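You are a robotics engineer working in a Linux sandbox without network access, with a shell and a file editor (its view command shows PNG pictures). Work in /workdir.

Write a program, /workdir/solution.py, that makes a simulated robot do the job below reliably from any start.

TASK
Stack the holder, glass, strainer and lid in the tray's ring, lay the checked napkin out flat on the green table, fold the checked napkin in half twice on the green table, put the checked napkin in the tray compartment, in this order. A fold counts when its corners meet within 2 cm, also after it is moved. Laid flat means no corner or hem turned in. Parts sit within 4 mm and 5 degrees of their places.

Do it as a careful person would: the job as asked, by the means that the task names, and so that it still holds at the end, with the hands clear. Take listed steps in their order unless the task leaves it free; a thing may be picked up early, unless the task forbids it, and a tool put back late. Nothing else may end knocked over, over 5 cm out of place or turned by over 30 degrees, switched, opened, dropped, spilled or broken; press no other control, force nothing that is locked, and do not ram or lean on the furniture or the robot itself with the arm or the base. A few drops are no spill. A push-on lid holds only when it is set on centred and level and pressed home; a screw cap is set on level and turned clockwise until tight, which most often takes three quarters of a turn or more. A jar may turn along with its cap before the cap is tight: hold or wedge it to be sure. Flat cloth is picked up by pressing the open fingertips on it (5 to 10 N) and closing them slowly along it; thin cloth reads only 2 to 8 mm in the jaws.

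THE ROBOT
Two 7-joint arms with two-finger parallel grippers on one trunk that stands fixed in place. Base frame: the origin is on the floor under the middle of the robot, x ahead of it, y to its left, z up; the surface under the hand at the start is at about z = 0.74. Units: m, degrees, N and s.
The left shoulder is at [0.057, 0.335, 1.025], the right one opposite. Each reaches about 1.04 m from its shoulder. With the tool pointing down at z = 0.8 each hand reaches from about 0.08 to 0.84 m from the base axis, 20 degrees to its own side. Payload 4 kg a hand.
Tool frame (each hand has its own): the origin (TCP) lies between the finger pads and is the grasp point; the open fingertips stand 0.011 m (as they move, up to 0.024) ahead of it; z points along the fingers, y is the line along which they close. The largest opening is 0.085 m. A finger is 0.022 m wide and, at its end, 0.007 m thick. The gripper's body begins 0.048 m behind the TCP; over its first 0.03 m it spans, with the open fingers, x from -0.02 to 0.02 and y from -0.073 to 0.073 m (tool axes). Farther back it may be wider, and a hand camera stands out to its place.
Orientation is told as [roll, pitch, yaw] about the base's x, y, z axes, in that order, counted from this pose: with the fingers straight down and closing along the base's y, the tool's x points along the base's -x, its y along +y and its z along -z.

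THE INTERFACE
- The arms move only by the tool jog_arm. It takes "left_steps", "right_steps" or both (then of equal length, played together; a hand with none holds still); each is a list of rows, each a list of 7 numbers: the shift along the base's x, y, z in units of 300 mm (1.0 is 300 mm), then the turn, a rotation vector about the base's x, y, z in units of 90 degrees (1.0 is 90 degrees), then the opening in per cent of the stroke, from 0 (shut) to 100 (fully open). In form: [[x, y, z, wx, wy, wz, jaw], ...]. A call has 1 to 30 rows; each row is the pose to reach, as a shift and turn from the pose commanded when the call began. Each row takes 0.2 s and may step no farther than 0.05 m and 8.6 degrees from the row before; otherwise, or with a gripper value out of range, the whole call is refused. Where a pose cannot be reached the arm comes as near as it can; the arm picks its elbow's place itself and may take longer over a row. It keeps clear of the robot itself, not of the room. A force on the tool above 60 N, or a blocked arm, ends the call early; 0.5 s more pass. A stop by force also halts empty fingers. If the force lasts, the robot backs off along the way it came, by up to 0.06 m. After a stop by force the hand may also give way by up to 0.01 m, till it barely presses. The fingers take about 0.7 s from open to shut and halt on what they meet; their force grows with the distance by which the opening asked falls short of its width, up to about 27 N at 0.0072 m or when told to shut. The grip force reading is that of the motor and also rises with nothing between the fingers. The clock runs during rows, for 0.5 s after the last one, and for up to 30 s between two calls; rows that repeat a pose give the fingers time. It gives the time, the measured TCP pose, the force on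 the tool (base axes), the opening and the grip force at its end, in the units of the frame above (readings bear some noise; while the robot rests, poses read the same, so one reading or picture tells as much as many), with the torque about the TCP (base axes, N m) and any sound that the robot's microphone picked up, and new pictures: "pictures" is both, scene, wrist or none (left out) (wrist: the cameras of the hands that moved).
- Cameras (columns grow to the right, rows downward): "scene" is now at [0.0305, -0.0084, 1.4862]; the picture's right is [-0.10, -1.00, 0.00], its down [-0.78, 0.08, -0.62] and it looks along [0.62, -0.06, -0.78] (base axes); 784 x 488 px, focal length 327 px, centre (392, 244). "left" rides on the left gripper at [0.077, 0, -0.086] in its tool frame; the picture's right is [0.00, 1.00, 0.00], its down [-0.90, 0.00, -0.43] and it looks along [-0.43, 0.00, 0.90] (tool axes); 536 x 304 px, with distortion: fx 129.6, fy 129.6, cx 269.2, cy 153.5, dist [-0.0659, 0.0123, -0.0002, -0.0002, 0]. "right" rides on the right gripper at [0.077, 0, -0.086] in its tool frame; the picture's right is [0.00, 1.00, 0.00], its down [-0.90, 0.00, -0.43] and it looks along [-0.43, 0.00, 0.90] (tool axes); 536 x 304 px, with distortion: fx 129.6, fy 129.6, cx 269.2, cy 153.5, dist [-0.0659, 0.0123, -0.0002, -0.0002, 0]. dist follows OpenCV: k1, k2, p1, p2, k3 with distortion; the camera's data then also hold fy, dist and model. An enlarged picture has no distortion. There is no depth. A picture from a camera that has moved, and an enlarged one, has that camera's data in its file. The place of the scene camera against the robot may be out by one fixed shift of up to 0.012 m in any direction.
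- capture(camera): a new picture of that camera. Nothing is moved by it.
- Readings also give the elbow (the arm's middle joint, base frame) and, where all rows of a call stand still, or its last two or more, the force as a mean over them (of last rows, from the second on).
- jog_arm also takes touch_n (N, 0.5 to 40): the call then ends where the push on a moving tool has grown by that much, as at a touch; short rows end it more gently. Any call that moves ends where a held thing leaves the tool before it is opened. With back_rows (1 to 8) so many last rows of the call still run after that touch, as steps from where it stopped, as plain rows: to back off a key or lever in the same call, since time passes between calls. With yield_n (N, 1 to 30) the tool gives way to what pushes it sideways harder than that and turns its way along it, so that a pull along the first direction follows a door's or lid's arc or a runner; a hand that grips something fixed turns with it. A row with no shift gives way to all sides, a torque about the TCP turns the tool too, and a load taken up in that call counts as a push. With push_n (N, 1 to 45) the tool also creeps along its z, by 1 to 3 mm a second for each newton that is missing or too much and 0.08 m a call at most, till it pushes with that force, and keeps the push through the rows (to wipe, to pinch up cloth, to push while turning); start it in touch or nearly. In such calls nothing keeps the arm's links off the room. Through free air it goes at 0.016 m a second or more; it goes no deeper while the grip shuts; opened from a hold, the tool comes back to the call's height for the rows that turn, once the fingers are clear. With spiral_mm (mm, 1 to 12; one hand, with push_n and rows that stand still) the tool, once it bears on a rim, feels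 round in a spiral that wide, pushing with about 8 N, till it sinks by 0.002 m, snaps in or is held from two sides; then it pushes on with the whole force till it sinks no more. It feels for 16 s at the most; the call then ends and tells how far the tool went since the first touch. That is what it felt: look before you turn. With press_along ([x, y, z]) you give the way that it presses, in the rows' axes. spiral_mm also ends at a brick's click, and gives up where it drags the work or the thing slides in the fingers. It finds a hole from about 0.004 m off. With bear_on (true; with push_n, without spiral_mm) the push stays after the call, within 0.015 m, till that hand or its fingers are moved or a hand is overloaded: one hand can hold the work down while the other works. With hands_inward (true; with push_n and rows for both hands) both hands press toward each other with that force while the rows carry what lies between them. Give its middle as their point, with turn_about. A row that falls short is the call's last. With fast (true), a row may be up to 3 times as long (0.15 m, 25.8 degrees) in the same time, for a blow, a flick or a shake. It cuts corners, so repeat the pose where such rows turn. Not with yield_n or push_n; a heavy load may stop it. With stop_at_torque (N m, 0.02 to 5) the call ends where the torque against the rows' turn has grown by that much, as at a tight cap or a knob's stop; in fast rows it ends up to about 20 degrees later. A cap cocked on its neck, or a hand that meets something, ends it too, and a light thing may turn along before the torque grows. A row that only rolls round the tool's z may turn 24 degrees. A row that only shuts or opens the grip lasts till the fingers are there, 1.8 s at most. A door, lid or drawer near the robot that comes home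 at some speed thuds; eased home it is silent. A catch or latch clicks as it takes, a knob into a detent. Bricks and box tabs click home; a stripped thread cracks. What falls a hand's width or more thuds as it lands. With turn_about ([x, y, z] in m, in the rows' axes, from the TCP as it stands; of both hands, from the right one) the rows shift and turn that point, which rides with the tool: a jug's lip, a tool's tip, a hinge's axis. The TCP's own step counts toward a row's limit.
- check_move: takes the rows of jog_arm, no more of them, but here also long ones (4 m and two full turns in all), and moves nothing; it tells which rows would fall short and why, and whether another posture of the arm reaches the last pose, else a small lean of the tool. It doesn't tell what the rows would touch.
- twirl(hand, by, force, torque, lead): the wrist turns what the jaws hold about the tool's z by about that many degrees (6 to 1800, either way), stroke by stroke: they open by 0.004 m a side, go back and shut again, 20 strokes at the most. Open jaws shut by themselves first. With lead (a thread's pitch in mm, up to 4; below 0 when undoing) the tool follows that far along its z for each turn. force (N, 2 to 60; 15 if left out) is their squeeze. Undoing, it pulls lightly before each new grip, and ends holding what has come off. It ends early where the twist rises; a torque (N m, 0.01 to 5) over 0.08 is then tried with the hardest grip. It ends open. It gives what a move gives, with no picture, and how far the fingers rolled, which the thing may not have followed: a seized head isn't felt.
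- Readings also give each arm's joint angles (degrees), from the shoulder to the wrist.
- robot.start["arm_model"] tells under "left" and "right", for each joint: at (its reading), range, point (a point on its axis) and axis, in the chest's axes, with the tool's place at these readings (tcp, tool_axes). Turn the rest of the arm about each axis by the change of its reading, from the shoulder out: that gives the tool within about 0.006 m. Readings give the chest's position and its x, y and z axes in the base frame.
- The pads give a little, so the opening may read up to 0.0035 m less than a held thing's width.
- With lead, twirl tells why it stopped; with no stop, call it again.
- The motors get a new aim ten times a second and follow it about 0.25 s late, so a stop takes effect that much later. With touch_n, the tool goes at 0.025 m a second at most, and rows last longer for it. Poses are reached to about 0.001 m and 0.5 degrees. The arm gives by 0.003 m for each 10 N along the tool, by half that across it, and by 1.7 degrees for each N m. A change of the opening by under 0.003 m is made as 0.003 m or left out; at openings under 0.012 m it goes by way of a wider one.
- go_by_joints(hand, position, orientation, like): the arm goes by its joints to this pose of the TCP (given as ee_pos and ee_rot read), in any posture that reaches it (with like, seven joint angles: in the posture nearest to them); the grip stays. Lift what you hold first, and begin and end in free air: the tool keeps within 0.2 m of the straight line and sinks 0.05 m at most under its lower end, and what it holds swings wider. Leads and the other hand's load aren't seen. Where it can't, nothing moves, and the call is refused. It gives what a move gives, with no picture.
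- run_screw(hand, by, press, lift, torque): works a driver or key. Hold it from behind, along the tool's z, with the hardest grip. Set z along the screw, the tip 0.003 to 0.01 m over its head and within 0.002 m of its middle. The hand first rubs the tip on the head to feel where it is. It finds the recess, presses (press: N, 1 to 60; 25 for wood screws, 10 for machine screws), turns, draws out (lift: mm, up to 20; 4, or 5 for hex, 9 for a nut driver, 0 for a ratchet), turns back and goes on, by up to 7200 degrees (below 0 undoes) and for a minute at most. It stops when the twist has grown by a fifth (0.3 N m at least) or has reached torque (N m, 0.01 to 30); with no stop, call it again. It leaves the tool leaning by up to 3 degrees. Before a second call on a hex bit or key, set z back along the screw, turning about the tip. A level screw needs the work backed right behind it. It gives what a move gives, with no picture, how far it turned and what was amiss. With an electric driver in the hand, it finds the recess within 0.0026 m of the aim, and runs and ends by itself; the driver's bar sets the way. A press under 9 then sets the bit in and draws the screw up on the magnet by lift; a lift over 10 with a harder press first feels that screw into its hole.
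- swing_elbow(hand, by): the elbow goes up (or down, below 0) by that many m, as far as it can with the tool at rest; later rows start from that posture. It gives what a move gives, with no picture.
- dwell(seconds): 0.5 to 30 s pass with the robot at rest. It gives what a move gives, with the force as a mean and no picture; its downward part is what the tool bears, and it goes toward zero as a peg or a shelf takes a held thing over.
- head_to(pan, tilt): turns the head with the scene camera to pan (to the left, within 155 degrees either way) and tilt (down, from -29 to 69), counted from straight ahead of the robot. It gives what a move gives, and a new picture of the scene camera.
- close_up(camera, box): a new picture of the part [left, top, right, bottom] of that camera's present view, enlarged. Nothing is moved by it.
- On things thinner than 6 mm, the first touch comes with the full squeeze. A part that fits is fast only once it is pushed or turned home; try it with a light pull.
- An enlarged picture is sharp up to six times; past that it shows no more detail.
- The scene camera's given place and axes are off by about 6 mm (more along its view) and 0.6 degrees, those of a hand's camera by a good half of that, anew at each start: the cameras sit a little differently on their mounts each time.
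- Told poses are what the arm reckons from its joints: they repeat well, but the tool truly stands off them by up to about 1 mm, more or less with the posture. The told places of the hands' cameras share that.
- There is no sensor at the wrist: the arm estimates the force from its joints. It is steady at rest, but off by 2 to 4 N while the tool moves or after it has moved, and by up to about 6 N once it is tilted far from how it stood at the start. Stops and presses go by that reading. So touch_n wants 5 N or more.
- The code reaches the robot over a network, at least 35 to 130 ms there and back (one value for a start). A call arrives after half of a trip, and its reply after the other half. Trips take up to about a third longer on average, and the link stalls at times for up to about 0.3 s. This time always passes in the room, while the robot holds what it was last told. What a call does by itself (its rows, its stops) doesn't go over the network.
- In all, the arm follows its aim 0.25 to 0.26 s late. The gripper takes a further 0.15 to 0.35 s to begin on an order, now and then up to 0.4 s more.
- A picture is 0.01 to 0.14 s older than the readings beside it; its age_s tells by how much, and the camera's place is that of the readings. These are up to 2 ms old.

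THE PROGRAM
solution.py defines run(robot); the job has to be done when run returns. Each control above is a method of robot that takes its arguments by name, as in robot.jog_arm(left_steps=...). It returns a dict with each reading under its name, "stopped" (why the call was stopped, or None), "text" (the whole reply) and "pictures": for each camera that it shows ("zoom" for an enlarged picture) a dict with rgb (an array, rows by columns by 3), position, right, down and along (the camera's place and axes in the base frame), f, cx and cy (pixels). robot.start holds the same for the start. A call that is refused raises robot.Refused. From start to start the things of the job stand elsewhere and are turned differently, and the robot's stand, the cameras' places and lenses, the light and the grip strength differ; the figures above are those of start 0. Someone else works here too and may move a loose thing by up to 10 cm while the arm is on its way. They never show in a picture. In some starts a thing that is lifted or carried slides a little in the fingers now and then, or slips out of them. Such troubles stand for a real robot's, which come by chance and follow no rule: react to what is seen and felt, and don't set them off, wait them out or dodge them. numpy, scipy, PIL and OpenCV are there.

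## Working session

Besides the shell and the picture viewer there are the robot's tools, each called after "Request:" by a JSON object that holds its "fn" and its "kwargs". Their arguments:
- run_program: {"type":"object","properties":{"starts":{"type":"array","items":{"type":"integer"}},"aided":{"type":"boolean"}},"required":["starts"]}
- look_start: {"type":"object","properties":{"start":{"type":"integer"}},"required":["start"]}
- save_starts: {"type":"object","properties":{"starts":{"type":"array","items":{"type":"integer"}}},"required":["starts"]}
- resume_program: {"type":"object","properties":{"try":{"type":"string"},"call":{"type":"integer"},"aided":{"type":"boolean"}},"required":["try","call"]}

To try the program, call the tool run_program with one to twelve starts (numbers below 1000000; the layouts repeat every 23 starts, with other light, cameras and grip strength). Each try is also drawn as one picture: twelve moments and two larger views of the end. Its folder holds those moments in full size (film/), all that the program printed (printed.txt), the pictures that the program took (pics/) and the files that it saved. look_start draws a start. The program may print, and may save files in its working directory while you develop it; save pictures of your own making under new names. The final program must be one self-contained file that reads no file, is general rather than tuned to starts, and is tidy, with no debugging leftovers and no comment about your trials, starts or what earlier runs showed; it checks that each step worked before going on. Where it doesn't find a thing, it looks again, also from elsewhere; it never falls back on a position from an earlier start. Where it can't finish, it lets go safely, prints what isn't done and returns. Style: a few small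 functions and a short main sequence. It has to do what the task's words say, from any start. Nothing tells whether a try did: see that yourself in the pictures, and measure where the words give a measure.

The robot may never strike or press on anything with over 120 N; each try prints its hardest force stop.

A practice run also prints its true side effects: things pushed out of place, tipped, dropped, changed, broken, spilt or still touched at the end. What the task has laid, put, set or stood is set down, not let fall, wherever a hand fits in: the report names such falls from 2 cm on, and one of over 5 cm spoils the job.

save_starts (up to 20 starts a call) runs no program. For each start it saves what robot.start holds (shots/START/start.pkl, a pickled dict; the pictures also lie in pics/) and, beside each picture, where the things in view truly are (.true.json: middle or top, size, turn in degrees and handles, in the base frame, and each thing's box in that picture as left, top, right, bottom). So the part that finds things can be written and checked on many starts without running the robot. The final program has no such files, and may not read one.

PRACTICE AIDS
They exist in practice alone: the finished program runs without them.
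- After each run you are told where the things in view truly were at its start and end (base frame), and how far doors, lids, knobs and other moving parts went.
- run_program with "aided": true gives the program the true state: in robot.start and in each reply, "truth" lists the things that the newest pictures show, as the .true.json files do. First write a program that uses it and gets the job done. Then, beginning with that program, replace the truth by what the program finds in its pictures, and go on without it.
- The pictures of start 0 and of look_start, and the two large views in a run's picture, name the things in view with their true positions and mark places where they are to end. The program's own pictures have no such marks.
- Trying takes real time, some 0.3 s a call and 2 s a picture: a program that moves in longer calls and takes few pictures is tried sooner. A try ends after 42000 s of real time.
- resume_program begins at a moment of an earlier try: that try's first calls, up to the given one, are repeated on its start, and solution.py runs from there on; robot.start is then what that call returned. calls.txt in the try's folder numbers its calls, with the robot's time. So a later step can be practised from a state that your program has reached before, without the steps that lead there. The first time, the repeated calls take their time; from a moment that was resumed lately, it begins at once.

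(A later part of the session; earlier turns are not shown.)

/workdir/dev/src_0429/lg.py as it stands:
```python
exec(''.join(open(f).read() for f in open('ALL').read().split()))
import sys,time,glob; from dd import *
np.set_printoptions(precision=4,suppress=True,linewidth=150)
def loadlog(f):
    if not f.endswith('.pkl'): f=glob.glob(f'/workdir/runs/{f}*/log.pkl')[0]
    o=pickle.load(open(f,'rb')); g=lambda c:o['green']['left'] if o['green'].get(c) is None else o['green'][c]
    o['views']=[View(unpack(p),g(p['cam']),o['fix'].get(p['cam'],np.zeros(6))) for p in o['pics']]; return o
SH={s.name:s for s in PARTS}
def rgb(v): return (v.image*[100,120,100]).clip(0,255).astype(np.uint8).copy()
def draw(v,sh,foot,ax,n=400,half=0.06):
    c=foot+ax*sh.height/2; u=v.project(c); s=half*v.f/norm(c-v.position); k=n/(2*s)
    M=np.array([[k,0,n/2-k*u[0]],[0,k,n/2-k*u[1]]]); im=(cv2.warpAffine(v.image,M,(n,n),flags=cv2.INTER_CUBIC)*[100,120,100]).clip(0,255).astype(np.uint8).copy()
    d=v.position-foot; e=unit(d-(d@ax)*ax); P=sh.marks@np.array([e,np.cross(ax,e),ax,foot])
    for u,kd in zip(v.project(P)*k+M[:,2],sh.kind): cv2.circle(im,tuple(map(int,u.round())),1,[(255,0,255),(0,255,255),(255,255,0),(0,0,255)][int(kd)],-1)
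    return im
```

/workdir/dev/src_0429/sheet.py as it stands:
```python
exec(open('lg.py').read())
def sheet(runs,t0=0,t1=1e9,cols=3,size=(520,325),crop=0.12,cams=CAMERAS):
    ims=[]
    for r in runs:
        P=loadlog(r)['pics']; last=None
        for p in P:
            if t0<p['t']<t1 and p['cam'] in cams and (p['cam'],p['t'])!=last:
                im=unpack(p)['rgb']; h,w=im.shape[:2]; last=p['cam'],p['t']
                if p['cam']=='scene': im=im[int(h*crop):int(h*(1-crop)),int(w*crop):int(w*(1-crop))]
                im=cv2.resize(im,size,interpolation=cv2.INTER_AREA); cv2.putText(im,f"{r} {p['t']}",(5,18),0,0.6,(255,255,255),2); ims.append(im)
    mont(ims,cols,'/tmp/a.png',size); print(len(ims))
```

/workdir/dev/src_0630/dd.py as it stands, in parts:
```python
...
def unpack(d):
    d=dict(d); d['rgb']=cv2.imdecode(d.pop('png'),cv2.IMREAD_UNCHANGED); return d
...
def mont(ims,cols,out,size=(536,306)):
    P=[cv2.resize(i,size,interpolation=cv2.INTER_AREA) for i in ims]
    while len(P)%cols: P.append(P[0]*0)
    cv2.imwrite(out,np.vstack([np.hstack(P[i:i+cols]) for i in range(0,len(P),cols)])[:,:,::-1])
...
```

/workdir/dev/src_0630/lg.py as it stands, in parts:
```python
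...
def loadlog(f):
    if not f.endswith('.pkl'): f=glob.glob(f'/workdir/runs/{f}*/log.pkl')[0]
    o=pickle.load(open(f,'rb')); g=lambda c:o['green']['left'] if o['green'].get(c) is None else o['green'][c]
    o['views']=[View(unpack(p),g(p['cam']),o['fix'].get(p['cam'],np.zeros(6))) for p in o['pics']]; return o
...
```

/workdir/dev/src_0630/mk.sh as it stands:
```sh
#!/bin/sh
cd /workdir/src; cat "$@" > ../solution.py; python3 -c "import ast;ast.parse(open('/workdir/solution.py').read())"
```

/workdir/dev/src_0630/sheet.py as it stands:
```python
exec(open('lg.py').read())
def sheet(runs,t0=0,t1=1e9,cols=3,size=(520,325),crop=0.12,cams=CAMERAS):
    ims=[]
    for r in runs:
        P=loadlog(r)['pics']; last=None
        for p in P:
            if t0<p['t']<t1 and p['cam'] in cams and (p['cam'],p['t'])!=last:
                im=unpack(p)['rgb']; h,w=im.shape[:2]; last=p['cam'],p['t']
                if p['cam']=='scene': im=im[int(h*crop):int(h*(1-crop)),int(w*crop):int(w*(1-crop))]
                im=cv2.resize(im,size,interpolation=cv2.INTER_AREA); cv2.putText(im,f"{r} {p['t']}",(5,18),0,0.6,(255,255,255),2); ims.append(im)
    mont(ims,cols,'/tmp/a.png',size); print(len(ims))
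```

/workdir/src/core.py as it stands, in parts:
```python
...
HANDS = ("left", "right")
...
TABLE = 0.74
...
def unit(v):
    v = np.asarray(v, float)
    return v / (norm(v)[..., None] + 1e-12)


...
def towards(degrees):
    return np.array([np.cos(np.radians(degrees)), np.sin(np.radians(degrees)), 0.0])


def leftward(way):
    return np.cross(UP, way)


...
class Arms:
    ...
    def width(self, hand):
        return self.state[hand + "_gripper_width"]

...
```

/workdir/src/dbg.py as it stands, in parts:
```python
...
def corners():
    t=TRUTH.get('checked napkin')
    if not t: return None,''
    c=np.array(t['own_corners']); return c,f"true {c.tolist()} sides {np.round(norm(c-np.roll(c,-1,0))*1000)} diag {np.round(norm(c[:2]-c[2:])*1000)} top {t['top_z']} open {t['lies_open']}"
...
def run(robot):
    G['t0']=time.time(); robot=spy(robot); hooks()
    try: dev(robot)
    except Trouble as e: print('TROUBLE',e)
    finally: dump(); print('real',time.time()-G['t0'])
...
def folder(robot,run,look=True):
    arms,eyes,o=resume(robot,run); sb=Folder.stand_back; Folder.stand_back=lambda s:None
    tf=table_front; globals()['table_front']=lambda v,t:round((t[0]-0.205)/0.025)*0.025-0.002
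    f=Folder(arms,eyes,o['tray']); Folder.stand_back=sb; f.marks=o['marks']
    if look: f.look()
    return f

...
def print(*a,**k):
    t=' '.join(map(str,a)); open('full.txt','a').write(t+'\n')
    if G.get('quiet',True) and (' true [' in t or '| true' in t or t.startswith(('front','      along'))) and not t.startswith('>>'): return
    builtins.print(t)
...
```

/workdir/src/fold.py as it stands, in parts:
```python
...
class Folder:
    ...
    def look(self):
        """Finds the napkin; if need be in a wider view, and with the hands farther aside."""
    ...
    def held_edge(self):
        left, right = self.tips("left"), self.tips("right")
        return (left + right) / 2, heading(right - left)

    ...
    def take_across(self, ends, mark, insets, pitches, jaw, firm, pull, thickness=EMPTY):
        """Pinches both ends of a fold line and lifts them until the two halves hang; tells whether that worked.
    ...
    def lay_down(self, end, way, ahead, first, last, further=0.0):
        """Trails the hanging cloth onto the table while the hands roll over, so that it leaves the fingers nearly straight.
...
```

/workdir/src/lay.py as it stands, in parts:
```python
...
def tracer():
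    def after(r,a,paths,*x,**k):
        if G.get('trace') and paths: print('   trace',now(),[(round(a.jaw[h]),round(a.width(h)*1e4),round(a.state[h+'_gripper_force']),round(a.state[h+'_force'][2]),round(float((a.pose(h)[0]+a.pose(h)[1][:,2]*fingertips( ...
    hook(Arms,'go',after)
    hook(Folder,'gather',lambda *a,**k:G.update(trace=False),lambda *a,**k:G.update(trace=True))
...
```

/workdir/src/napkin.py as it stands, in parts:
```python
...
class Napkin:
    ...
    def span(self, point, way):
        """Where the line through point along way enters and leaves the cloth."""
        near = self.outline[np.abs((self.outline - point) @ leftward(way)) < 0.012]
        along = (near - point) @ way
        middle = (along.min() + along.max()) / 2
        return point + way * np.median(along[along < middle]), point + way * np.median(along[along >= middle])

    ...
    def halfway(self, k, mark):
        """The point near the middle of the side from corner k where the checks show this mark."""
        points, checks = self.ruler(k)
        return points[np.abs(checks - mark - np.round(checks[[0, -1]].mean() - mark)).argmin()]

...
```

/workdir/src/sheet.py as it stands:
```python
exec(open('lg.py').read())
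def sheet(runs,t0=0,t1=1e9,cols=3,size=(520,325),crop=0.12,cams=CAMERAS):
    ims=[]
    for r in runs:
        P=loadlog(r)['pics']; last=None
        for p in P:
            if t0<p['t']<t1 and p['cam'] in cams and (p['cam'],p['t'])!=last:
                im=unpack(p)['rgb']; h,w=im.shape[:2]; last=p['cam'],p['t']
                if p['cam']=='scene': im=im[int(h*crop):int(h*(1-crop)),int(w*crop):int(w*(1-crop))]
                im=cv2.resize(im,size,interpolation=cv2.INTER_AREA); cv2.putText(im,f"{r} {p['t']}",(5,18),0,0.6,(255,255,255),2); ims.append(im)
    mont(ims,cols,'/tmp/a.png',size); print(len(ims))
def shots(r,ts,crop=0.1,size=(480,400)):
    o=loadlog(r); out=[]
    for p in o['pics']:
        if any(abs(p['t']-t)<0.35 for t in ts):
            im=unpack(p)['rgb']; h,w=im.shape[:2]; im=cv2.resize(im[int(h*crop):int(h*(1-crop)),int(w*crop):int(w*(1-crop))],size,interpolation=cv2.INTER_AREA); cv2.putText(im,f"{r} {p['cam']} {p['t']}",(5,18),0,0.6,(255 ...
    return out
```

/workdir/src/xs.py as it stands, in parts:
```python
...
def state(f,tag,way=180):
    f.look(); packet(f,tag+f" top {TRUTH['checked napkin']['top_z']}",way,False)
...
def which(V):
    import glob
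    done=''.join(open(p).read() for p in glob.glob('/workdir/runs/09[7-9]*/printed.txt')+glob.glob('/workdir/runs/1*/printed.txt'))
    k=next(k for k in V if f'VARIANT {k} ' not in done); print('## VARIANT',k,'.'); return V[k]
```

```bash
cd /workdir/src; cat > st.py <<'EOF'
import glob,re,sys,numpy as np
def table(pats):
    rows=[]
    for pat in pats:
      for d in sorted(glob.glob(f'/workdir/runs/{pat}*/full.txt')):
        t=open(d).read()
        if 'fold_once done' not in t: continue
        a=t.split('fold_once done')[1]
        f1=re.search(r'>> fold_once: c3-c0 (\[.*?\]) c2-c1 (\[.*?\])',a)
        b=a.split('fold_again done')[0]
        pin=[eval(x) for x in re.findall(r'pinch \w+ (\[\(.*?\)\]) drift',b)]
        gr=[eval(x) for x in re.findall(r'grips (\[.*\])',b)]
        st=re.findall(r'stagger \[(.*?)\]',b); sh=re.findall(r'shift (\[\[.*?\]\])',b)
        f2=re.search(r'>> fold_again: .* max (\d+)',a); top=re.search(r'## fold2 top (\d+)',a); fin=re.search(r'## final .* max (\d+)',a)
        lay=re.search(r'## layout (.*)',t)
        rows.append(dict(run=d.split('/')[3].replace('_start',':'),f1=f1 and (eval(f1[1]),eval(f1[2])),pin=pin,gr=gr,st=[abs(float(s.split()[-1])) for s in st],sh=[eval(s) for s in sh],f2=f2 and int(f2[1]),top=top and int(top[1]),fin=fin and int(fin[1]),lay=lay and lay[1]))
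    return rows
if __name__=='__main__':
    for r in table(sys.argv[1:]):
        print(r['run'],r['f1'] and [r['f1'][0][:2],r['f1'][1][:2]],'st',r['st'][:1],'L',[(round(p[0][0]*1e4),round(p[0][1])) for p in r['pin']],'hang',r['gr'] and [round(g[0]*1e4) for g in r['gr'][-1]],'f2',r['f2'],'top',r['top'],'fin',r['fin'])
EOF
python3 st.py 08[6-9] 09[0-6] 102 | tr -d ',' | sed 's/\[\[/[/; s/\]\]/]/' | cut -c1-150
```

```text
088:208 [-1 -3] [2 1] st [14.5] L [(24 42)] hang [24 48] f2 10 top None fin 10
088:209 [4 -3] [15 -3] st [14.1] L [(29 12)] hang [29 19] f2 None top None fin None
088:210 [-2 -3] [1 0] st [12.9] L [(36 6)] hang [36 52] f2 14 top None fin 15
088:214 [5 -3] [6 1] st [13.9] L [(21 38)] hang [21 27] f2 5 top None fin 10
088:215 [1 -1] [8 2] st [13.2] L [(20 8)] hang [20 32] f2 70 top None fin 34
088:216 [1 -3] [2 0] st [13.5] L [(49 5)] hang [24 57] f2 14 top None fin 11
088:219 [-1 -8] [2 1] st [13.9] L [(49 5)] hang [24 35] f2 13 top None fin 36
088:220 [1 -5] [3 1] st [12.0] L [(73 11)] hang [21 38] f2 22 top None fin 18
088:221 [-5 -2] [1 0] st [14.5] L [(24 42)] hang [24 29] f2 18 top None fin 13
088:222 [0 -7] [3 0] st [12.6] L [(28 22)] hang [28 48] f2 26 top None fin 25
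088:223 [1 -10] [2 1] st [12.9] L [(53 4)] hang [29 65] f2 17 top None fin 14
088:225 [0 -5] [0 2] st [11.9] L [(35 10)] hang [32 29] f2 12 top None fin 12
089:231 [-1 -6] [1 -1] st [14.1] L [(48 6)] hang [39 31] f2 8 top None fin 62
089:232 [-3 -6] [3 0] st [12.5] L [(30 27)] hang [22 22] f2 15 top None fin 10
089:233 [4 -4] [4 2] st [14.2] L [(39 6)] hang [16 16] f2 18 top None fin 24
089:237 [-2 -7] [5 2] st [12.6] L [(24 40)] hang [24 18] f2 12 top None fin 15
089:238 [0 -8] [-2 2] st [13.7] L [(41 8)] hang [36 20] f2 12 top None fin 37
089:239 [-2 -7] [2 0] st [12.3] L [(28 18)] hang [28 48] f2 17 top None fin 16
089:242 [-2 -8] [2 0] st [11.2] L [(23 29)] hang [23 16] f2 18 top None fin 18
089:243 [-1 -3] [3 0] st [13.0] L [(35 4)] hang [35 18] f2 20 top None fin 14
089:244 [-2 -10] [3 -1] st [11.1] L [(31 19)] hang [27 31] f2 17 top None fin 16
089:245 [1 -5] [4 3] st [13.8] L [(75 15)] hang [24 15] f2 12 top None fin 31
089:246 [-1 -9] [2 0] st [11.8] L [(49 4)] hang [40 20] f2 15 top None fin 22
089:248 [-1 0] [6 2] st [13.3] L [(29 24)] hang [29 36] f2 8 top None fin 17
090:254 [1 -3] [1 1] st [13.5] L [(40 6)] hang [36 29] f2 20 top None fin 17
090:255 [0 -1] [1 1] st [14.3] L [(19 20)] hang [19 19] f2 18 top None fin 9
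090:256 [0 -7] [1 1] st [14.3] L [(51 7)] hang [43 59] f2 18 top None fin 18
090:260 [0 -7] [3 0] st [12.7] L [(46 6)] hang [34 15] f2 22 top None fin 16
090:261 [-3 1] [-3 2] st [14.5] L [(44 6)] hang [40 32] f2 6 top None fin 10
090:262 [0 -8] [0 1] st [12.0] L [(23 43)] hang [23 16] f2 25 top None fin 20
090:265 [-5 -6] [2 0] st [12.6] L [(35 12)] hang [32 29] f2 24 top None fin 17
090:266 [2 -4] [4 -2] st [10.8] L [(251 0) (34 12)] hang [30 19] f2 28 top None fin 19
090:267 [-1 -6] [2 0] st [13.0] L [(27 31)] hang [23 15] f2 21 top None fin 16
090:268 [1 -8] [4 2] st [12.7] L [(37 8)] hang [33 44] f2 26 top None fin 23
090:269 [-1 -7] [1 0] st [12.3] L [(68 4)] hang [23 15] f2 16 top None fin 14
090:271 [0 -3] [5 4] st [12.4] L [(28 16)] hang [28 28] f2 15 top None fin 16
091:277 [2 -2] [0 0] st [12.9] L [(24 38)] hang [24 16] f2 7 top None fin 13
091:278 [7 -2] [11 9] st [8.6] L [(68 5)] hang [24 24] f2 None top None fin None
091:279 [4 -4] [7 1] st [13.0] L [(35 12)] hang [32 35] f2 10 top None fin 15
091:283 [-4 -3] [3 1] st [13.4] L [(32 16)] hang [32 24] f2 9 top None fin 11
091:284 [2 -5] [0 1] st [14.5] L [(19 41)] hang [19 48] f2 15 top None fin 22
091:285 [1 -6] [4 0] st [11.6] L [(261 0) (23 36)] hang [23 13] f2 22 top None fin 19
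091:288 [-5 -6] [2 1] st [13.8] L [(44 4)] hang [22 33] f2 13 top None fin 14
091:289 [0 -5] [4 1] st [11.0] L [(47 3)] hang [] f2 None top None fin None
091:290 [-3 -5] [0 0] st [12.0] L [(46 7)] hang [42 19] f2 12 top None fin 9
091:291 [2 -3] [5 3] st [13.7] L [(21 8)] hang [21 27] f2 15 top None fin 29
091:292 [3 -2] [11 -1] st [10.1] L [(52 6)] hang [43 48] f2 10 top None fin 17
091:294 [1 -3] [1 1] st [14.3] L [(51 3)] hang [27 20] f2 9 top None fin 11
094:300 [0 -2] [1 1] st [14.0] L [(33 4)] hang [19 15] f2 None top 39 fin None
094:301 [-2 1] [2 4] st [13.6] L [(23 34)] hang [23 16] f2 21 top 20 fin 15
094:302 [0 -7] [-2 1] st [13.6] L [(45 3)] hang [24 15] f2 70 top 19 fin 17
094:306 [0 -6] [3 1] st [13.9] L [(23 39)] hang [23 16] f2 11 top 16 fin 11
094:307 [-3 -7] [0 1] st [14.3] L [(24 36)] hang [24 15] f2 15 top 22 fin 16
094:308 [-1 -8] [1 0] st [13.6] L [(29 27)] hang [] f2 None top 45 fin None
094:311 [-4 -9] [1 0] st [12.5] L [(28 12)] hang [28 20] f2 11 top 24 fin 5
094:312 [-2 1] [4 2] st [13.7] L [(24 37)] hang [24 16] f2 14 top 24 fin 13
094:313 [-5 -1] [1 0] st [14.4] L [(23 44)] hang [23 16] f2 9 top 24 fin 28
094:314 [3 -7] [2 -1] st [13.1] L [(23 10)] hang [20 20] f2 55 top 30 fin 21
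094:315 [0 -8] [3 0] st [12.7] L [(24 39)] hang [24 15] f2 44 top 19 fin 17
094:317 [0 -6] [-1 2] st [13.1] L [(32 8)] hang [32 19] f2 10 top 15 fin 18
095:323 [1 -5] [1 2] st [13.2] L [(45 4) (27 4)] hang [25 25] f2 None top 23 fin None
095:324 [-2 -10] [3 0] st [9.9] L [(261 0) (12 1)] hang [0 17] f2 77 top 53 fin 71
095:325 [2 -5] [5 1] st [13.2] L [(32 9)] hang [32 16] f2 12 top 16 fin 13
095:329 [-2 -4] [5 1] st [12.7] L [(33 7)] hang [33 20] f2 4 top 16 fin 5
095:330 [-2 -10] [1 -1] st [12.3] L [(35 6)] hang [35 15] f2 14 top 16 fin 7
095:331 [1 -6] [3 1] st [11.8] L [(28 11)] hang [28 16] f2 14 top 15 fin 14
095:334 [-6 -6] [2 0] st [13.0] L [(56 4)] hang [23 17] f2 11 top 17 fin 8
095:336 [1 -8] [4 3] st [14.3] L [(39 4)] hang [31 21] f2 7 top 14 fin 39
095:337 [-1 -3] [3 1] st [13.0] L [(35 7)] hang [32 18] f2 13 top 19 fin 13
095:338 [-2 -9] [2 -1] st [11.4] L [(36 3)] hang [25 17] f2 16 top 21 fin 16
096:346 [0 0] [1 2] st [13.8] L [(23 29) (41 3)] hang [41 20] f2 8 top 14 fin 7
096:347 [0 -7] [3 -1] st [13.6] L [(59 4) (31 6)] hang [31 16] f2 7 top 15 fin 6
096:348 [1 -5] [7 3] st [12.3] L [(24 31) (24 31)] hang [24 15] f2 7 top 17 fin 13
096:352 [1 -4] [3 0] st [14.0] L [(36 9)] hang [36 15] f2 7 top 16 fin 8
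096:353 [2 -7] [6 1] st [12.9] L [(28 15) (24 45)] hang [24 15] f2 9 top 16 fin 11
096:354 [-5 -6] [1 0] st [12.7] L [(24 44) (24 45)] hang [24 17] f2 14 top 17 fin 13
096:357 [-5 -9] [2 0] st [10.5] L [(27 14)] hang [27 17] f2 12 top 14 fin 30
096:358 [3 -8] [3 0] st [11.2] L [(19 36)] hang [19 15] f2 36 top 42 fin 36
096:359 [-4 -3] [1 0] st [13.7] L [(252 0) (256 0) (36 7)] hang [] f2 None top 13 fin None
096:360 [0 -7] [4 1] st [14.3] L [(24 39)] hang [24 16] f2 7 top 16 fin 8
096:361 [1 -4] [9 2] st [12.9] L [(36 4) (36 10)] hang [33 20] f2 10 top 18 fin 13
096:363 [2 -11] [5 1] st [12.1] L [(39 3) (39 5)] hang [31 17] f2 7 top 16 fin 10
102:368 [0 -5] [3 2] st [12.9] L [(23 42)] hang [23 17] f2 8 top 15 fin 8
102:372 [-3 -1] [-7 2] st [12.2] L [(32 8)] hang [32 16] f2 8 top 31 fin 18
102:373 [4 -7] [2 1] st [12.2] L [(17 45) (20 15) (17 45) (17 44) (17 45) (28 12)] hang [28 17] f2 9 top 16 fin 13
102:374 [3 -4] [3 2] st [13.6] L [(20 32) (20 4) (28 3) (260 0) (25 5) (17 32)] hang [17 20] f2 18 top 27 fin 22
102:378 [-4 -2] [1 1] st [14.3] L [(32 13)] hang [32 16] f2 9 top 15 fin 8
102:379 [-5 -3] [3 0] st [13.2] L [(45 4)] hang [39 15] f2 13 top 18 fin 13
102:384 [-1 1] [3 1] st [14.0] L [(40 5)] hang [32 15] f2 8 top 17 fin 10
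102:385 [-6 -7] [1 0] st [12.1] L [(24 44)] hang [24 16] f2 11 top 16 fin 13
102:387 [-4 -3] [-3 3] st [12.2] L [(16 0) (24 42)] hang [24 16] f2 15 top 26 fin 14
102:388 [1 -8] [2 1] st [13.9] L [(40 7)] hang [36 15] f2 7 top 16 fin 8
102:389 [-3 -4] [1 0] st [13.4] L [(32 12)] hang [29 16] f2 11 top 17 fin 9
102:390 [-2 -7] [2 1] st [13.1] L [(52 3)] hang [23 20] f2 9 top 15 fin 18
```

```bash
cd /workdir/src; ls ../runs/{096_start358,094_start314,091_start291,091_start284,094_start300,088_start215,102_start373,102_start374}/log.pkl; python3 - <<'EOF'
from sheet import *
import re
ims=[]
for r in ['102_start373','102_start374','096_start358','102_start368','102_start378','102_start388']:
    try: o=loadlog(r)
    except Exception as e: print(r,e); continue
    t=open(f'/workdir/runs/{r}/full.txt').read().split('fold_once done')[1]
    ts=float(re.search(r'([\d.]+) sight',t)[1]); tp=float(re.search(r'([\d.]+) pinch',t)[1])
    a=[p for p in o['pics'] if p['cam']=='left' and abs(p['t']-ts)<0.5][:1]+[p for p in o['pics'] if p['cam']=='scene' and ts-6<p['t']<ts][-1:]
    for p in a:
        im=unpack(p)['rgb']; h,w=im.shape[:2]
        if p['cam']=='scene': im=im[int(h*.2):int(h*.8),int(w*.2):int(w*.8)]
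        im=cv2.resize(im,(480,300),interpolation=cv2.INTER_AREA); cv2.putText(im,f"{r} {p['t']}",(5,18),0,0.6,(255,255,255),2); ims.append(im)
mont(ims,4,'/tmp/a.png',(480,300))
EOF
grep -n ' 229\.\| 228\.' ../runs/102_start374/calls.txt; grep 'fold_once done' ../runs/102_start373/full.txt ../runs/096_start358/full.txt
```

```text
../runs/088_start215/log.pkl
../runs/091_start284/log.pkl
../runs/091_start291/log.pkl
../runs/094_start300/log.pkl
../runs/094_start314/log.pkl
../runs/096_start358/log.pkl
../runs/102_start373/log.pkl
../runs/102_start374/log.pkl
160:160 229.0 s jog_arm
161:161 229.1 s close_up
../runs/102_start373/full.txt:235.9 == fold_once done; real 1158
../runs/096_start358/full.txt:89.1 == fold_once done; real 489
```

View /tmp/a.png

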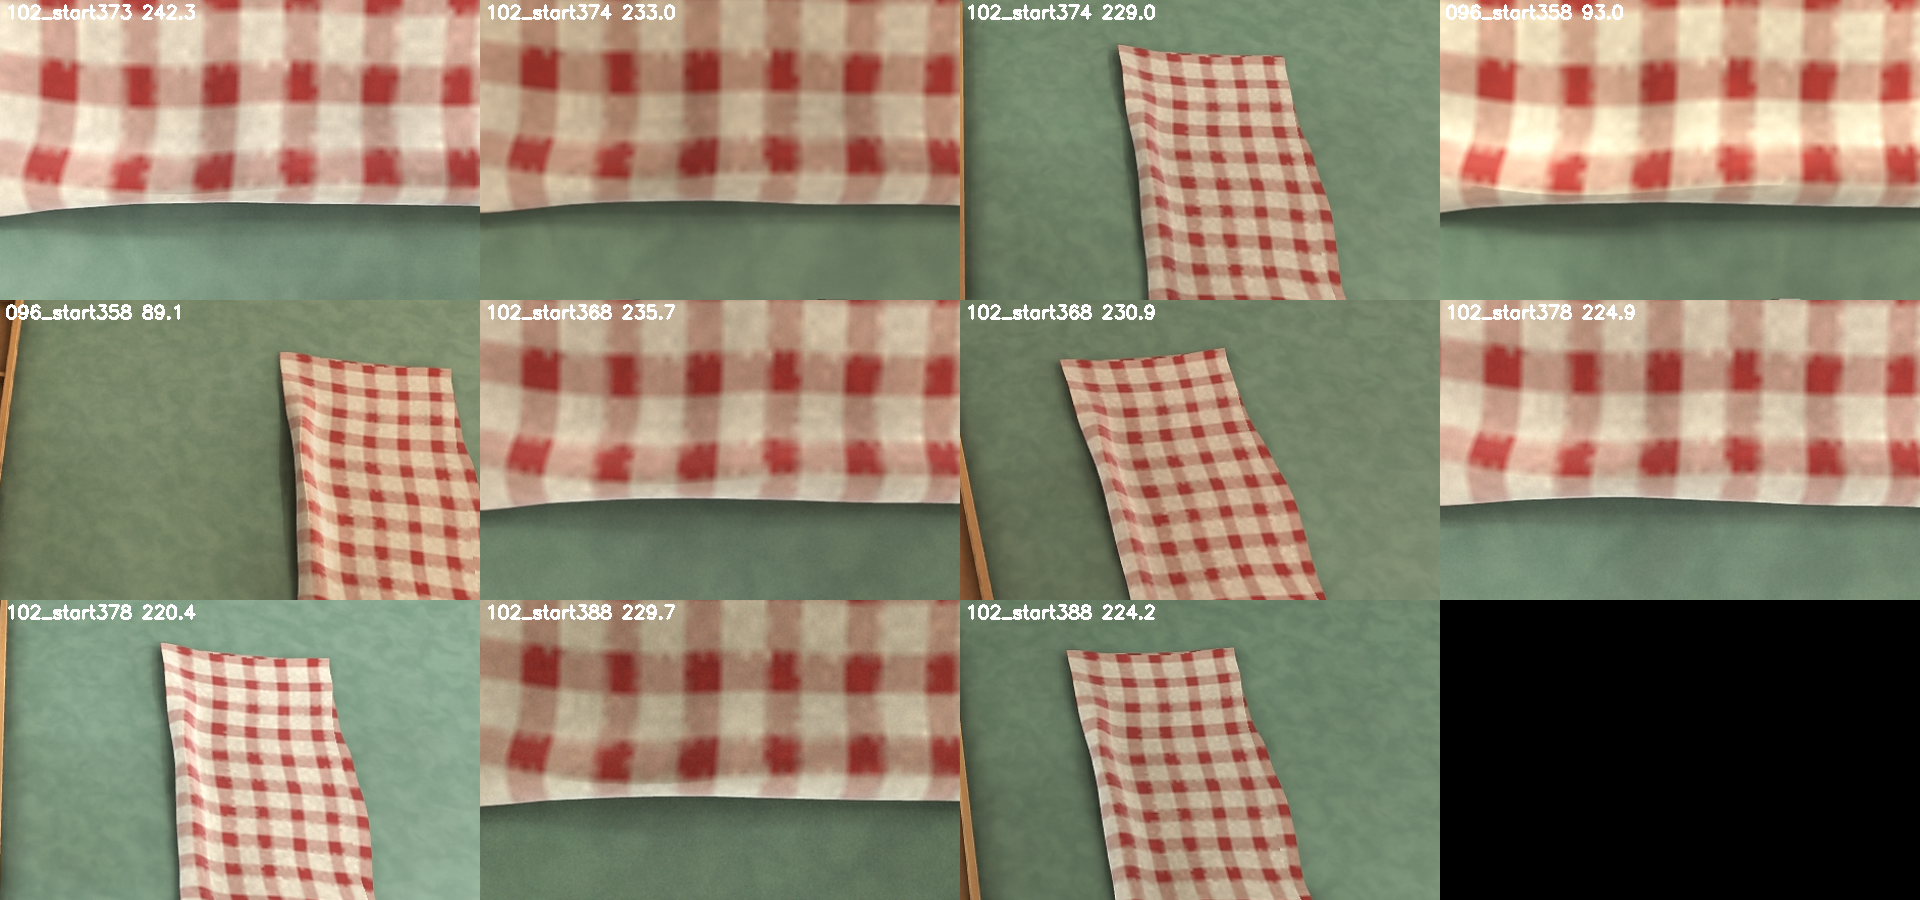

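```bash
cd /workdir/src; cat > xr.py <<'EOF'
BEDS={13:'096_start358',5:'102_start373',6:'102_start374',15:'094_start314',8:'091_start284'}
V={'base':dict(),'out5':dict(inset=-5),'in4':dict(inset=4),'p24':dict(inset=1,pitch=24),'p6':dict(inset=-6,pitch=6),'f14':dict(force=14)}
def bed(robot):
    st=robot.dwell(seconds=0.5); t=st['time_s']; import glob,re
    best=min(BEDS.values(),key=lambda r:abs(float(re.search(r'([\d.]+) == fold_once done',open(f'/workdir/runs/{r}/full.txt').read())[1])+0.5-t))
    return best
def dev(robot):
    G['loud']=1; run=bed(robot); v=which({f'{run[-3:]}{k}':x for k,x in V.items()})
    f=folder(robot,run,False); f.arms.jaw.update(left=30,right=30); f.look(); tracer()
    po=f.press_on; f.press_on=lambda h,j,n:po(h,j,v.get('force',n))
    napkin, mark = f.napkin, f.marks[1]
    ends = napkin.span(napkin.halfway(1, mark), -leftward(unit(napkin.corners[3] - napkin.corners[0])))
    ok=f.take_across(ends, mark, (v.get('inset',-1)/1000,0.008), (v.get('pitch',14), 4), v.get('jaw',50), ["right"], 0.001)
    c,_=corners(); d=lambda a,b:np.round((c[a]-c[b])*1000).astype(int).tolist()
    print('##',ok,[(round(f.arms.width(h)*1e4),round(f.arms.state[h+'_gripper_force'])) for h in HANDS],d(3,0),d(2,1),d(1,0))
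    if not ok: return
    f.lay_down(np.array([0.6, f.held_edge()[0][1], TABLE]), -90, towards(180), (60, 60), (60, 60), 0.05)
    state(f,'fold2')
EOF
./mk.sh $(cat ALL) dbg.py lay.py xs.py xr.py; grep -n ' 89\.[0-3]' ../runs/096_start358/calls.txt; grep -E 'trace|pinch ' ../runs/102_start374/full.txt | sed -n '6,30p' | cut -c1-120
```

```text
63:63 89.1 s jog_arm
64:64 89.2 s close_up
   trace 238.2 [(26, 224, 1, 8, 3.4), (26, 216, 2, 9, 2.1)]
   trace 239.7 [(18, 148, 2, 9, 3.2), (18, 148, 2, 9, 1.9)]
   trace 245.5 [(0, 20, 32, 6, 2.9), (0, 20, 9, 4, 1.9)]
   trace 247.3 [(0, 20, 32, 6, 2.9), (0, 17, 31, 0, 2.1)]
247.3 pinch True [(0.002, 31.7, 5.5), (0.0017, 31.4, -0.5)] drift [0.4, 0.8]
   trace 291.4 [(26, 224, 1, 10, 3.9), (26, 216, 2, 10, 2.1)]
   trace 292.4 [(18, 148, 2, 10, 3.9), (18, 151, 1, 10, 1.9)]
   trace 298.2 [(0, 20, 4, 5, 3.2), (0, 31, 6, 6, 1.8)]
   trace 300.1 [(0, 20, 4, 5, 3.2), (0, 17, 32, -3, 2.3)]
300.1 pinch True [(0.002, 4.3, 5.0), (0.0017, 32.0, -2.7)] drift [-0.0, 1.7]
   trace 344.2 [(26, 216, 1, 8, 3.7), (26, 221, 2, 9, 2.5)]
   trace 345.7 [(18, 157, 0, 10, 3.4), (18, 143, 1, 9, 1.9)]
   trace 351.5 [(0, 28, 3, 6, 3.3), (0, 17, 32, 4, 1.7)]
351.5 pinch True [(0.0028, 3.4, 5.6), (0.0017, 32.0, 4.2)] drift [1.1, 1.2]
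   trace 393.8 [(26, 204, 2, 7, 3.7), (26, 224, 1, 9, 2.4)]
   trace 395.2 [(18, 148, 1, 8, 3.7), (18, 148, 1, 9, 2.1)]
   trace 397.0 [(0, 0, 25, 8, 3.1), (0, 17, 31, 5, 1.4)]
   trace 398.7 [(30, 260, 0, 0, 33.3), (30, 255, 0, -1, 34.8)]
398.7 pinch False [(0.026, 0.1, 0.0), (0.0255, 0.0, -1.2)] drift [0.0, 0.8]
   trace 439.4 [(26, 213, 2, 9, 3.3), (26, 221, 2, 8, 2.8)]
   trace 440.9 [(18, 157, 1, 10, 3.6), (18, 143, 2, 11, 2.6)]
   trace 446.6 [(0, 25, 5, 8, 2.9), (0, 11, 32, 9, 2.4)]
446.6 pinch True [(0.0025, 5.2, 7.9), (0.0011, 31.6, 8.6)] drift [1.2, 3.0]
   trace 486.3 [(26, 216, 1, 8, 3.5), (26, 224, 2, 10, 3.0)]
   trace 487.9 [(18, 143, 0, 9, 3.3), (18, 151, 2, 10, 2.9)]
```

Request:
{"fn": "resume_program", "kwargs": {"try": "096_start358", "call": 63, "aided": true}}

```text
start 358: the program ran to its end; ended at 123 s after 26 calls; force stops 0; side effects: none; picture: runs/104_start358/film.png
truly, at the start (base frame, m): glass holder middle [0.77, 0.455, 0.781], turned 69.0 degrees; tea glass middle [0.665, 0.453, 0.795], turned -23.0 degrees; tea strainer middle [0.564, 0.425, 0.783], turned 158.0 degrees; strainer lid middle [0.464, 0.401, 0.766], turned 140.0 degrees; checked napkin middle [0.675, -0.157, 0.751], its own corners [[0.626, -0.03, 0.74], [0.479, -0.138, 0.741], [0.734, -0.281, 0.741], [0.873, -0.17, 0.741]], 57% lying open; green table top [0.765, 0.11, 0.74], turned -90.0 degrees; tray compartment top [0.578, 0.195, 0.746], turned -90.0 degrees; narrow board middle [0.628, 0.409, 0.746], turned -86.0 degrees; tea tray middle [0.63, 0.195, 0.75], turned -90.0 degrees
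truly, at the end (base frame, m): glass holder middle [0.77, 0.455, 0.781], turned 69.0 degrees; tea glass middle [0.665, 0.453, 0.795], turned -23.0 degrees; tea strainer middle [0.564, 0.425, 0.783], turned 158.0 degrees; strainer lid middle [0.464, 0.401, 0.766], turned 140.0 degrees; checked napkin middle [0.656, -0.248, 0.746], its own corners [[0.732, -0.317, 0.741], [0.739, -0.311, 0.745], [0.735, -0.318, 0.744], [0.735, -0.326, 0.741]], 27% lying open; green table top [0.765, 0.11, 0.74], turned -90.0 degrees; tray compartment top [0.578, 0.195, 0.746], turned -90.0 degrees; tea tray middle [0.63, 0.195, 0.75], turned -90.0 degrees; narrow board middle [0.628, 0.409, 0.746], turned -86.0 degrees
## VARIANT 358base .
## True [(19, 4), (15, 35)] [-1, -8, -5] [-1, -4, -3] [16, 10, -3]
## fold2 top 0.773 along [3, 3, 7] lat [-9, -1, 6] max 16
```

Request:
{"fn": "resume_program", "kwargs": {"try": "096_start358", "call": 63, "aided": true}}

```text
start 358: the program ran to its end; ended at 106 s after 19 calls; force stops 0; side effects: none; picture: runs/105_start358/film.png
truly, at the start (base frame, m): glass holder middle [0.77, 0.455, 0.781], turned 69.0 degrees; tea glass middle [0.665, 0.453, 0.795], turned -23.0 degrees; tea strainer middle [0.564, 0.425, 0.783], turned 158.0 degrees; strainer lid middle [0.464, 0.401, 0.766], turned 140.0 degrees; checked napkin middle [0.675, -0.157, 0.751], its own corners [[0.626, -0.03, 0.74], [0.479, -0.138, 0.741], [0.734, -0.281, 0.741], [0.873, -0.17, 0.741]], 57% lying open; green table top [0.765, 0.11, 0.74], turned -90.0 degrees; tray compartment top [0.578, 0.195, 0.746], turned -90.0 degrees; narrow board middle [0.628, 0.409, 0.746], turned -86.0 degrees; tea tray middle [0.63, 0.195, 0.75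], turned -90.0 degrees
truly, at the end (base frame, m): glass holder middle [0.77, 0.455, 0.781], turned 69.0 degrees; tea glass middle [0.665, 0.453, 0.795], turned -23.0 degrees; strainer lid middle [0.464, 0.401, 0.766], turned 140.0 degrees; checked napkin middle [0.591, -0.254, 0.742], its own corners [[0.437, -0.325, 0.741], [0.737, -0.333, 0.743], [0.738, -0.334, 0.742], [0.443, -0.332, 0.741]], 50% lying open; green table top [0.765, 0.11, 0.74], turned -90.0 degrees; tray compartment top [0.578, 0.195, 0.746], turned -90.0 degrees; tea tray middle [0.63, 0.195, 0.75], turned -90.0 degrees
## VARIANT 358out5 .
## False [(260, 0), (257, 0)] [6, -7, 0] [1, -1, -1] [300, -8, 2]
```

Request:
{"fn": "resume_program", "kwargs": {"try": "096_start358", "call": 63, "aided": true}}

```text
start 358: the program ran to its end; ended at 109 s after 19 calls; force stops 0; side effects: none; picture: runs/106_start358/film.png
truly, at the start (base frame, m): glass holder middle [0.77, 0.455, 0.781], turned 69.0 degrees; tea glass middle [0.665, 0.453, 0.795], turned -23.0 degrees; tea strainer middle [0.564, 0.425, 0.783], turned 158.0 degrees; strainer lid middle [0.464, 0.401, 0.766], turned 140.0 degrees; checked napkin middle [0.675, -0.157, 0.751], its own corners [[0.626, -0.03, 0.74], [0.479, -0.138, 0.741], [0.734, -0.281, 0.741], [0.873, -0.17, 0.741]], 57% lying open; green table top [0.765, 0.11, 0.74], turned -90.0 degrees; tray compartment top [0.578, 0.195, 0.746], turned -90.0 degrees; narrow board middle [0.628, 0.409, 0.746], turned -86.0 degrees; tea tray middle [0.63, 0.195, 0.75], turned -90.0 degrees
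truly, at the end (base frame, m): glass holder middle [0.77, 0.455, 0.781], turned 69.0 degrees; tea glass middle [0.665, 0.453, 0.795], turned -23.0 degrees; strainer lid middle [0.464, 0.401, 0.766], turned 140.0 degrees; checked napkin middle [0.596, -0.242, 0.743], its own corners [[0.437, -0.304, 0.741], [0.749, -0.305, 0.743], [0.743, -0.316, 0.741], [0.442, -0.311, 0.741]], 49% lying open; green table top [0.765, 0.11, 0.74], turned -90.0 degrees; tray compartment top [0.578, 0.195, 0.746], turned -90.0 degrees; tea tray middle [0.63, 0.195, 0.75], turned -90.0 degrees
## VARIANT 358in4 .
## False [(251, 0), (260, 0)] [5, -7, 0] [-6, -11, -2] [312, -1, 2]
```

Request:
{"fn": "resume_program", "kwargs": {"try": "096_start358", "call": 63, "aided": true}}

```text
start 358: the program ran to its end; ended at 119 s after 26 calls; force stops 0; side effects: none; picture: runs/107_start358/film.png
truly, at the start (base frame, m): glass holder middle [0.77, 0.455, 0.781], turned 69.0 degrees; tea glass middle [0.665, 0.453, 0.795], turned -23.0 degrees; tea strainer middle [0.564, 0.425, 0.783], turned 158.0 degrees; strainer lid middle [0.464, 0.401, 0.766], turned 140.0 degrees; checked napkin middle [0.675, -0.157, 0.751], its own corners [[0.626, -0.03, 0.74], [0.479, -0.138, 0.741], [0.734, -0.281, 0.741], [0.873, -0.17, 0.741]], 57% lying open; green table top [0.765, 0.11, 0.74], turned -90.0 degrees; tray compartment top [0.578, 0.195, 0.746], turned -90.0 degrees; narrow board middle [0.628, 0.409, 0.746], turned -86.0 degrees; tea tray middle [0.63, 0.195, 0.75], turned -90.0 degrees
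truly, at the end (base frame, m): glass holder middle [0.77, 0.455, 0.781], turned 69.0 degrees; tea glass middle [0.665, 0.453, 0.795], turned -23.0 degrees; tea strainer middle [0.564, 0.425, 0.783], turned 158.0 degrees; strainer lid middle [0.464, 0.401, 0.766], turned 140.0 degrees; checked napkin middle [0.657, -0.259, 0.743], its own corners [[0.73, -0.336, 0.741], [0.733, -0.336, 0.747], [0.732, -0.334, 0.743], [0.731, -0.336, 0.742]], 26% lying open; green table top [0.765, 0.11, 0.74], turned -90.0 degrees; tray compartment top [0.578, 0.195, 0.746], turned -90.0 degrees; tea tray middle [0.63, 0.195, 0.75], turned -90.0 degrees; narrow board middle [0.628, 0.409, 0.746], turned -86.0 degrees
## VARIANT 358p24 .
## True [(25, 36), (15, 36)] [4, 6, -6] [0, 4, -2] [14, 9, -4]
## fold2 top 0.757 along [1, 2, 3] lat [0, 2, 0] max 7
```

Request:
{"fn": "resume_program", "kwargs": {"try": "096_start358", "call": 63, "aided": true}}

```text
start 358: the program ran to its end; ended at 125 s after 27 calls; force stops 0; side effects: none; picture: runs/108_start358/film.png
truly, at the start (base frame, m): glass holder middle [0.77, 0.455, 0.781], turned 69.0 degrees; tea glass middle [0.665, 0.453, 0.795], turned -23.0 degrees; tea strainer middle [0.564, 0.425, 0.783], turned 158.0 degrees; strainer lid middle [0.464, 0.401, 0.766], turned 140.0 degrees; checked napkin middle [0.675, -0.157, 0.751], its own corners [[0.626, -0.03, 0.74], [0.479, -0.138, 0.741], [0.734, -0.281, 0.741], [0.873, -0.17, 0.741]], 57% lying open; green table top [0.765, 0.11, 0.74], turned -90.0 degrees; tray compartment top [0.578, 0.195, 0.746], turned -90.0 degrees; narrow board middle [0.628, 0.409, 0.746], turned -86.0 degrees; tea tray middle [0.63, 0.195, 0.75], turned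 -90.0 degrees
truly, at the end (base frame, m): glass holder middle [0.77, 0.455, 0.781], turned 69.0 degrees; tea glass middle [0.665, 0.453, 0.795], turned -23.0 degrees; tea strainer middle [0.564, 0.425, 0.783], turned 158.0 degrees; strainer lid middle [0.464, 0.401, 0.766], turned 140.0 degrees; checked napkin middle [0.657, -0.257, 0.743], its own corners [[0.725, -0.341, 0.741], [0.731, -0.334, 0.747], [0.729, -0.327, 0.743], [0.726, -0.341, 0.742]], 28% lying open; green table top [0.765, 0.11, 0.74], turned -90.0 degrees; tray compartment top [0.578, 0.195, 0.746], turned -90.0 degrees; tea tray middle [0.63, 0.195, 0.75], turned -90.0 degrees; narrow board middle [0.628, 0.409, 0.746], turned -86.0 degrees
## VARIANT 358p6 .
## True [(25, 35), (15, 36)] [1, 3, -1] [-1, 6, 0] [38, 9, -6]
## fold2 top 0.757 along [1, 4, 6] lat [0, 14, 7] max 15
```

Request:
{"fn": "resume_program", "kwargs": {"try": "096_start358", "call": 63, "aided": true}}

```text
start 358: the program ran to its end; ended at 111 s after 20 calls; force stops 0; side effects: none; picture: runs/109_start358/film.png
truly, at the start (base frame, m): glass holder middle [0.77, 0.455, 0.781], turned 69.0 degrees; tea glass middle [0.665, 0.453, 0.795], turned -23.0 degrees; tea strainer middle [0.564, 0.425, 0.783], turned 158.0 degrees; strainer lid middle [0.464, 0.401, 0.766], turned 140.0 degrees; checked napkin middle [0.675, -0.157, 0.751], its own corners [[0.626, -0.03, 0.74], [0.479, -0.138, 0.741], [0.734, -0.281, 0.741], [0.873, -0.17, 0.741]], 57% lying open; green table top [0.765, 0.11, 0.74], turned -90.0 degrees; tray compartment top [0.578, 0.195, 0.746], turned -90.0 degrees; narrow board middle [0.628, 0.409, 0.746], turned -86.0 degrees; tea tray middle [0.63, 0.195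, 0.75], turned -90.0 degrees
truly, at the end (base frame, m): glass holder middle [0.77, 0.455, 0.781], turned 69.0 degrees; tea glass middle [0.665, 0.453, 0.795], turned -23.0 degrees; tea strainer middle [0.564, 0.425, 0.783], turned 158.0 degrees; strainer lid middle [0.464, 0.401, 0.766], turned 140.0 degrees; checked napkin middle [0.598, -0.247, 0.742], its own corners [[0.44, -0.308, 0.741], [0.737, -0.334, 0.744], [0.736, -0.336, 0.742], [0.45, -0.316, 0.741]], 48% lying open; green table top [0.765, 0.11, 0.74], turned -90.0 degrees; tray compartment top [0.578, 0.195, 0.746], turned -90.0 degrees; tea tray middle [0.63, 0.195, 0.75], turned -90.0 degrees
## VARIANT 358f14 .
## False [(257, 0), (260, 0)] [10, -8, 0] [-1, -2, -2] [297, -26, 3]
```

```bash
cd /workdir/src; for r in 102_start373 102_start374 094_start314 091_start284 091_start291 094_start300; do t=$(grep 'fold_once done' ../runs/$r/full.txt | cut -d' ' -f1); echo $r $t $(grep " $t s" ../runs/$r/calls.txt | head -1); done; for n in 104 105 106 107 108 109; do grep -E 'trace|sight|STOP|  !' ../runs/${n}_*/full.txt | cut -c1-100 | head -7; echo; done
python3 - <<'EOF'
s=open('xr.py').read()
s=s.replace(s.split('\n')[1],"V={'p24':dict(inset=1,pitch=24),'p24i3':dict(inset=3,pitch=24),'p24o1':dict(inset=-1,pitch=24)}")
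s=s.replace("8:'091_start284'}","8:'091_start284',9:'091_start291',1:'094_start300'}")
open('xr.py','w').write(s)
EOF
./mk.sh $(cat ALL) dbg.py lay.py xs.py xr.py
```

```text
102_start373 235.9 166 235.9 s jog_arm
102_start374 229.0 160 229.0 s jog_arm
094_start314 86.9 62 86.9 s jog_arm
091_start284 93.0 63 93.0 s jog_arm
091_start291 86.1 61 86.1 s jog_arm
094_start300 93.3 64 93.3 s jog_arm
95.4 sight -0.19 shift [[1.9, 3.0], [-0.5, 1.8]] ends [[0.5934, -0.1746], [0.5884, -0.3361]]
   trace 100.3 [(26, 217, 2, 10, 4.0), (26, 220, 1, 11, 1.8)]
   trace 101.3 [(18, 136, 0, 10, 3.8), (18, 139, 2, 10, 1.5)]
   trace 107.1 [(0, 25, 4, 6, 3.0), (0, 15, 36, 4, 1.3)]

95.4 sight -0.19 shift [[2.3, 3.0], [-0.6, 1.7]] ends [[0.5937, -0.1749], [0.5884, -0.3362]]
   trace 100.5 [(26, 211, 2, 10, 3.4), (26, 220, 2, 12, 1.7)]
   trace 102.0 [(18, 152, 0, 10, 2.8), (18, 139, 1, 9, 1.6)]
   trace 103.8 [(0, 0, 29, 5, 1.8), (0, 15, 35, 4, 1.5)]
   trace 105.5 [(30, 260, 0, 2, 35.4), (30, 257, 0, 1, 34.5)]

95.4 sight -0.19 shift [[2.3, 2.9], [-0.6, 1.6]] ends [[0.5937, -0.1749], [0.5884, -0.3363]]
   trace 99.8 [(26, 208, 1, 9, 4.1), (26, 220, 3, 12, 1.7)]
   trace 101.3 [(18, 152, 0, 9, 3.6), (18, 143, 2, 10, 1.6)]
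   trace 107.1 [(0, 81, 14, 6, 3.4), (0, 0, 29, 4, 1.2)]
   trace 108.7 [(30, 251, 0, 1, 32.8), (30, 260, 0, 0, 34.3)]

95.3 sight -0.19 shift [[1.7, 3.2], [-0.6, 1.7]] ends [[0.5931, -0.1746], [0.5884, -0.3362]]
   trace 100.0 [(26, 208, 1, 10, 5.8), (26, 220, 2, 10, 1.9)]
   trace 101.5 [(18, 139, 0, 10, 5.4), (18, 143, 2, 9, 1.5)]
   trace 103.1 [(0, 25, 36, 6, 4.7), (0, 15, 36, 5, 1.3)]

95.4 sight -0.19 shift [[2.3, 3.0], [-0.6, 1.7]] ends [[0.5937, -0.1749], [0.5884, -0.3362]]
   trace 100.3 [(26, 208, 1, 10, 2.5), (26, 211, 2, 12, 1.9)]
   trace 101.8 [(18, 149, 1, 11, 2.3), (18, 149, 0, 10, 1.7)]
   trace 107.6 [(0, 25, 36, 6, 1.9), (0, 19, 6, 6, 1.4)]
   trace 109.4 [(0, 25, 36, 6, 1.9), (0, 15, 36, 0, 1.7)]

95.4 sight -0.19 shift [[2.3, 3.0], [-0.6, 1.7]] ends [[0.5937, -0.1749], [0.5884, -0.3362]]
   trace 100.5 [(26, 223, 3, 14, 3.9), (26, 223, 2, 17, 2.0)]
   trace 102.0 [(18, 136, 3, 13, 3.6), (18, 127, 2, 15, 1.4)]
   trace 107.8 [(0, 65, 13, 10, 3.4), (0, 15, 8, 10, 1.1)]
   trace 109.6 [(0, 65, 13, 10, 3.4), (0, 0, 30, 1, 0.9)]
   trace 111.2 [(30, 257, 0, 1, 28.7), (30, 260, 0, 0, 29.2)]
```

Request:
{"fn": "resume_program", "kwargs": {"try": "094_start314", "call": 62, "aided": true}}

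```text
start 314: the program ran to its end; ended at 123 s after 28 calls; force stops 0; side effects: none; picture: runs/110_start314/film.png
truly, at the start (base frame, m): glass holder middle [0.69, 0.277, 0.781], turned -94.0 degrees; tea glass middle [0.608, 0.27, 0.795], turned 1.0 degrees; tea strainer middle [0.516, 0.293, 0.783], turned -94.0 degrees; strainer lid middle [0.441, 0.298, 0.766], turned -94.0 degrees; checked napkin middle [0.603, -0.328, 0.752], its own corners [[0.53, -0.214, 0.74], [0.406, -0.346, 0.741], [0.685, -0.437, 0.741], [0.799, -0.302, 0.741]], 57% lying open; green table top [0.715, -0.04, 0.74], turned -90.0 degrees; tray compartment top [0.528, 0.045, 0.746], turned -90.0 degrees; narrow board middle [0.571, 0.29, 0.746], turned -94.0 degrees; tea tray middle [0.58, 0.045, 0.75], turned -90.0 degrees
truly, at the end (base frame, m): glass holder middle [0.69, 0.277, 0.781], turned -94.0 degrees; tea glass middle [0.608, 0.27, 0.795], turned 1.0 degrees; tea strainer middle [0.516, 0.293, 0.783], turned -94.0 degrees; strainer lid middle [0.441, 0.298, 0.766], turned -94.0 degrees; checked napkin middle [0.652, -0.266, 0.743], its own corners [[0.725, -0.343, 0.741], [0.73, -0.341, 0.744], [0.727, -0.338, 0.743], [0.729, -0.341, 0.741]], 27% lying open; green table top [0.715, -0.04, 0.74], turned -90.0 degrees; tray compartment top [0.528, 0.045, 0.746], turned -90.0 degrees; tea tray middle [0.58, 0.045, 0.75], turned -90.0 degrees; narrow board middle [0.571, 0.29, 0.746], turned -94.0 degrees
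## VARIANT 314p24 .
## True [(23, 43), (16, 43)] [0, 4, -8] [1, 3, -2] [10, 11, -6]
## fold2 top 0.756 along [4, 2, 5] lat [2, 5, 2] max 6
```

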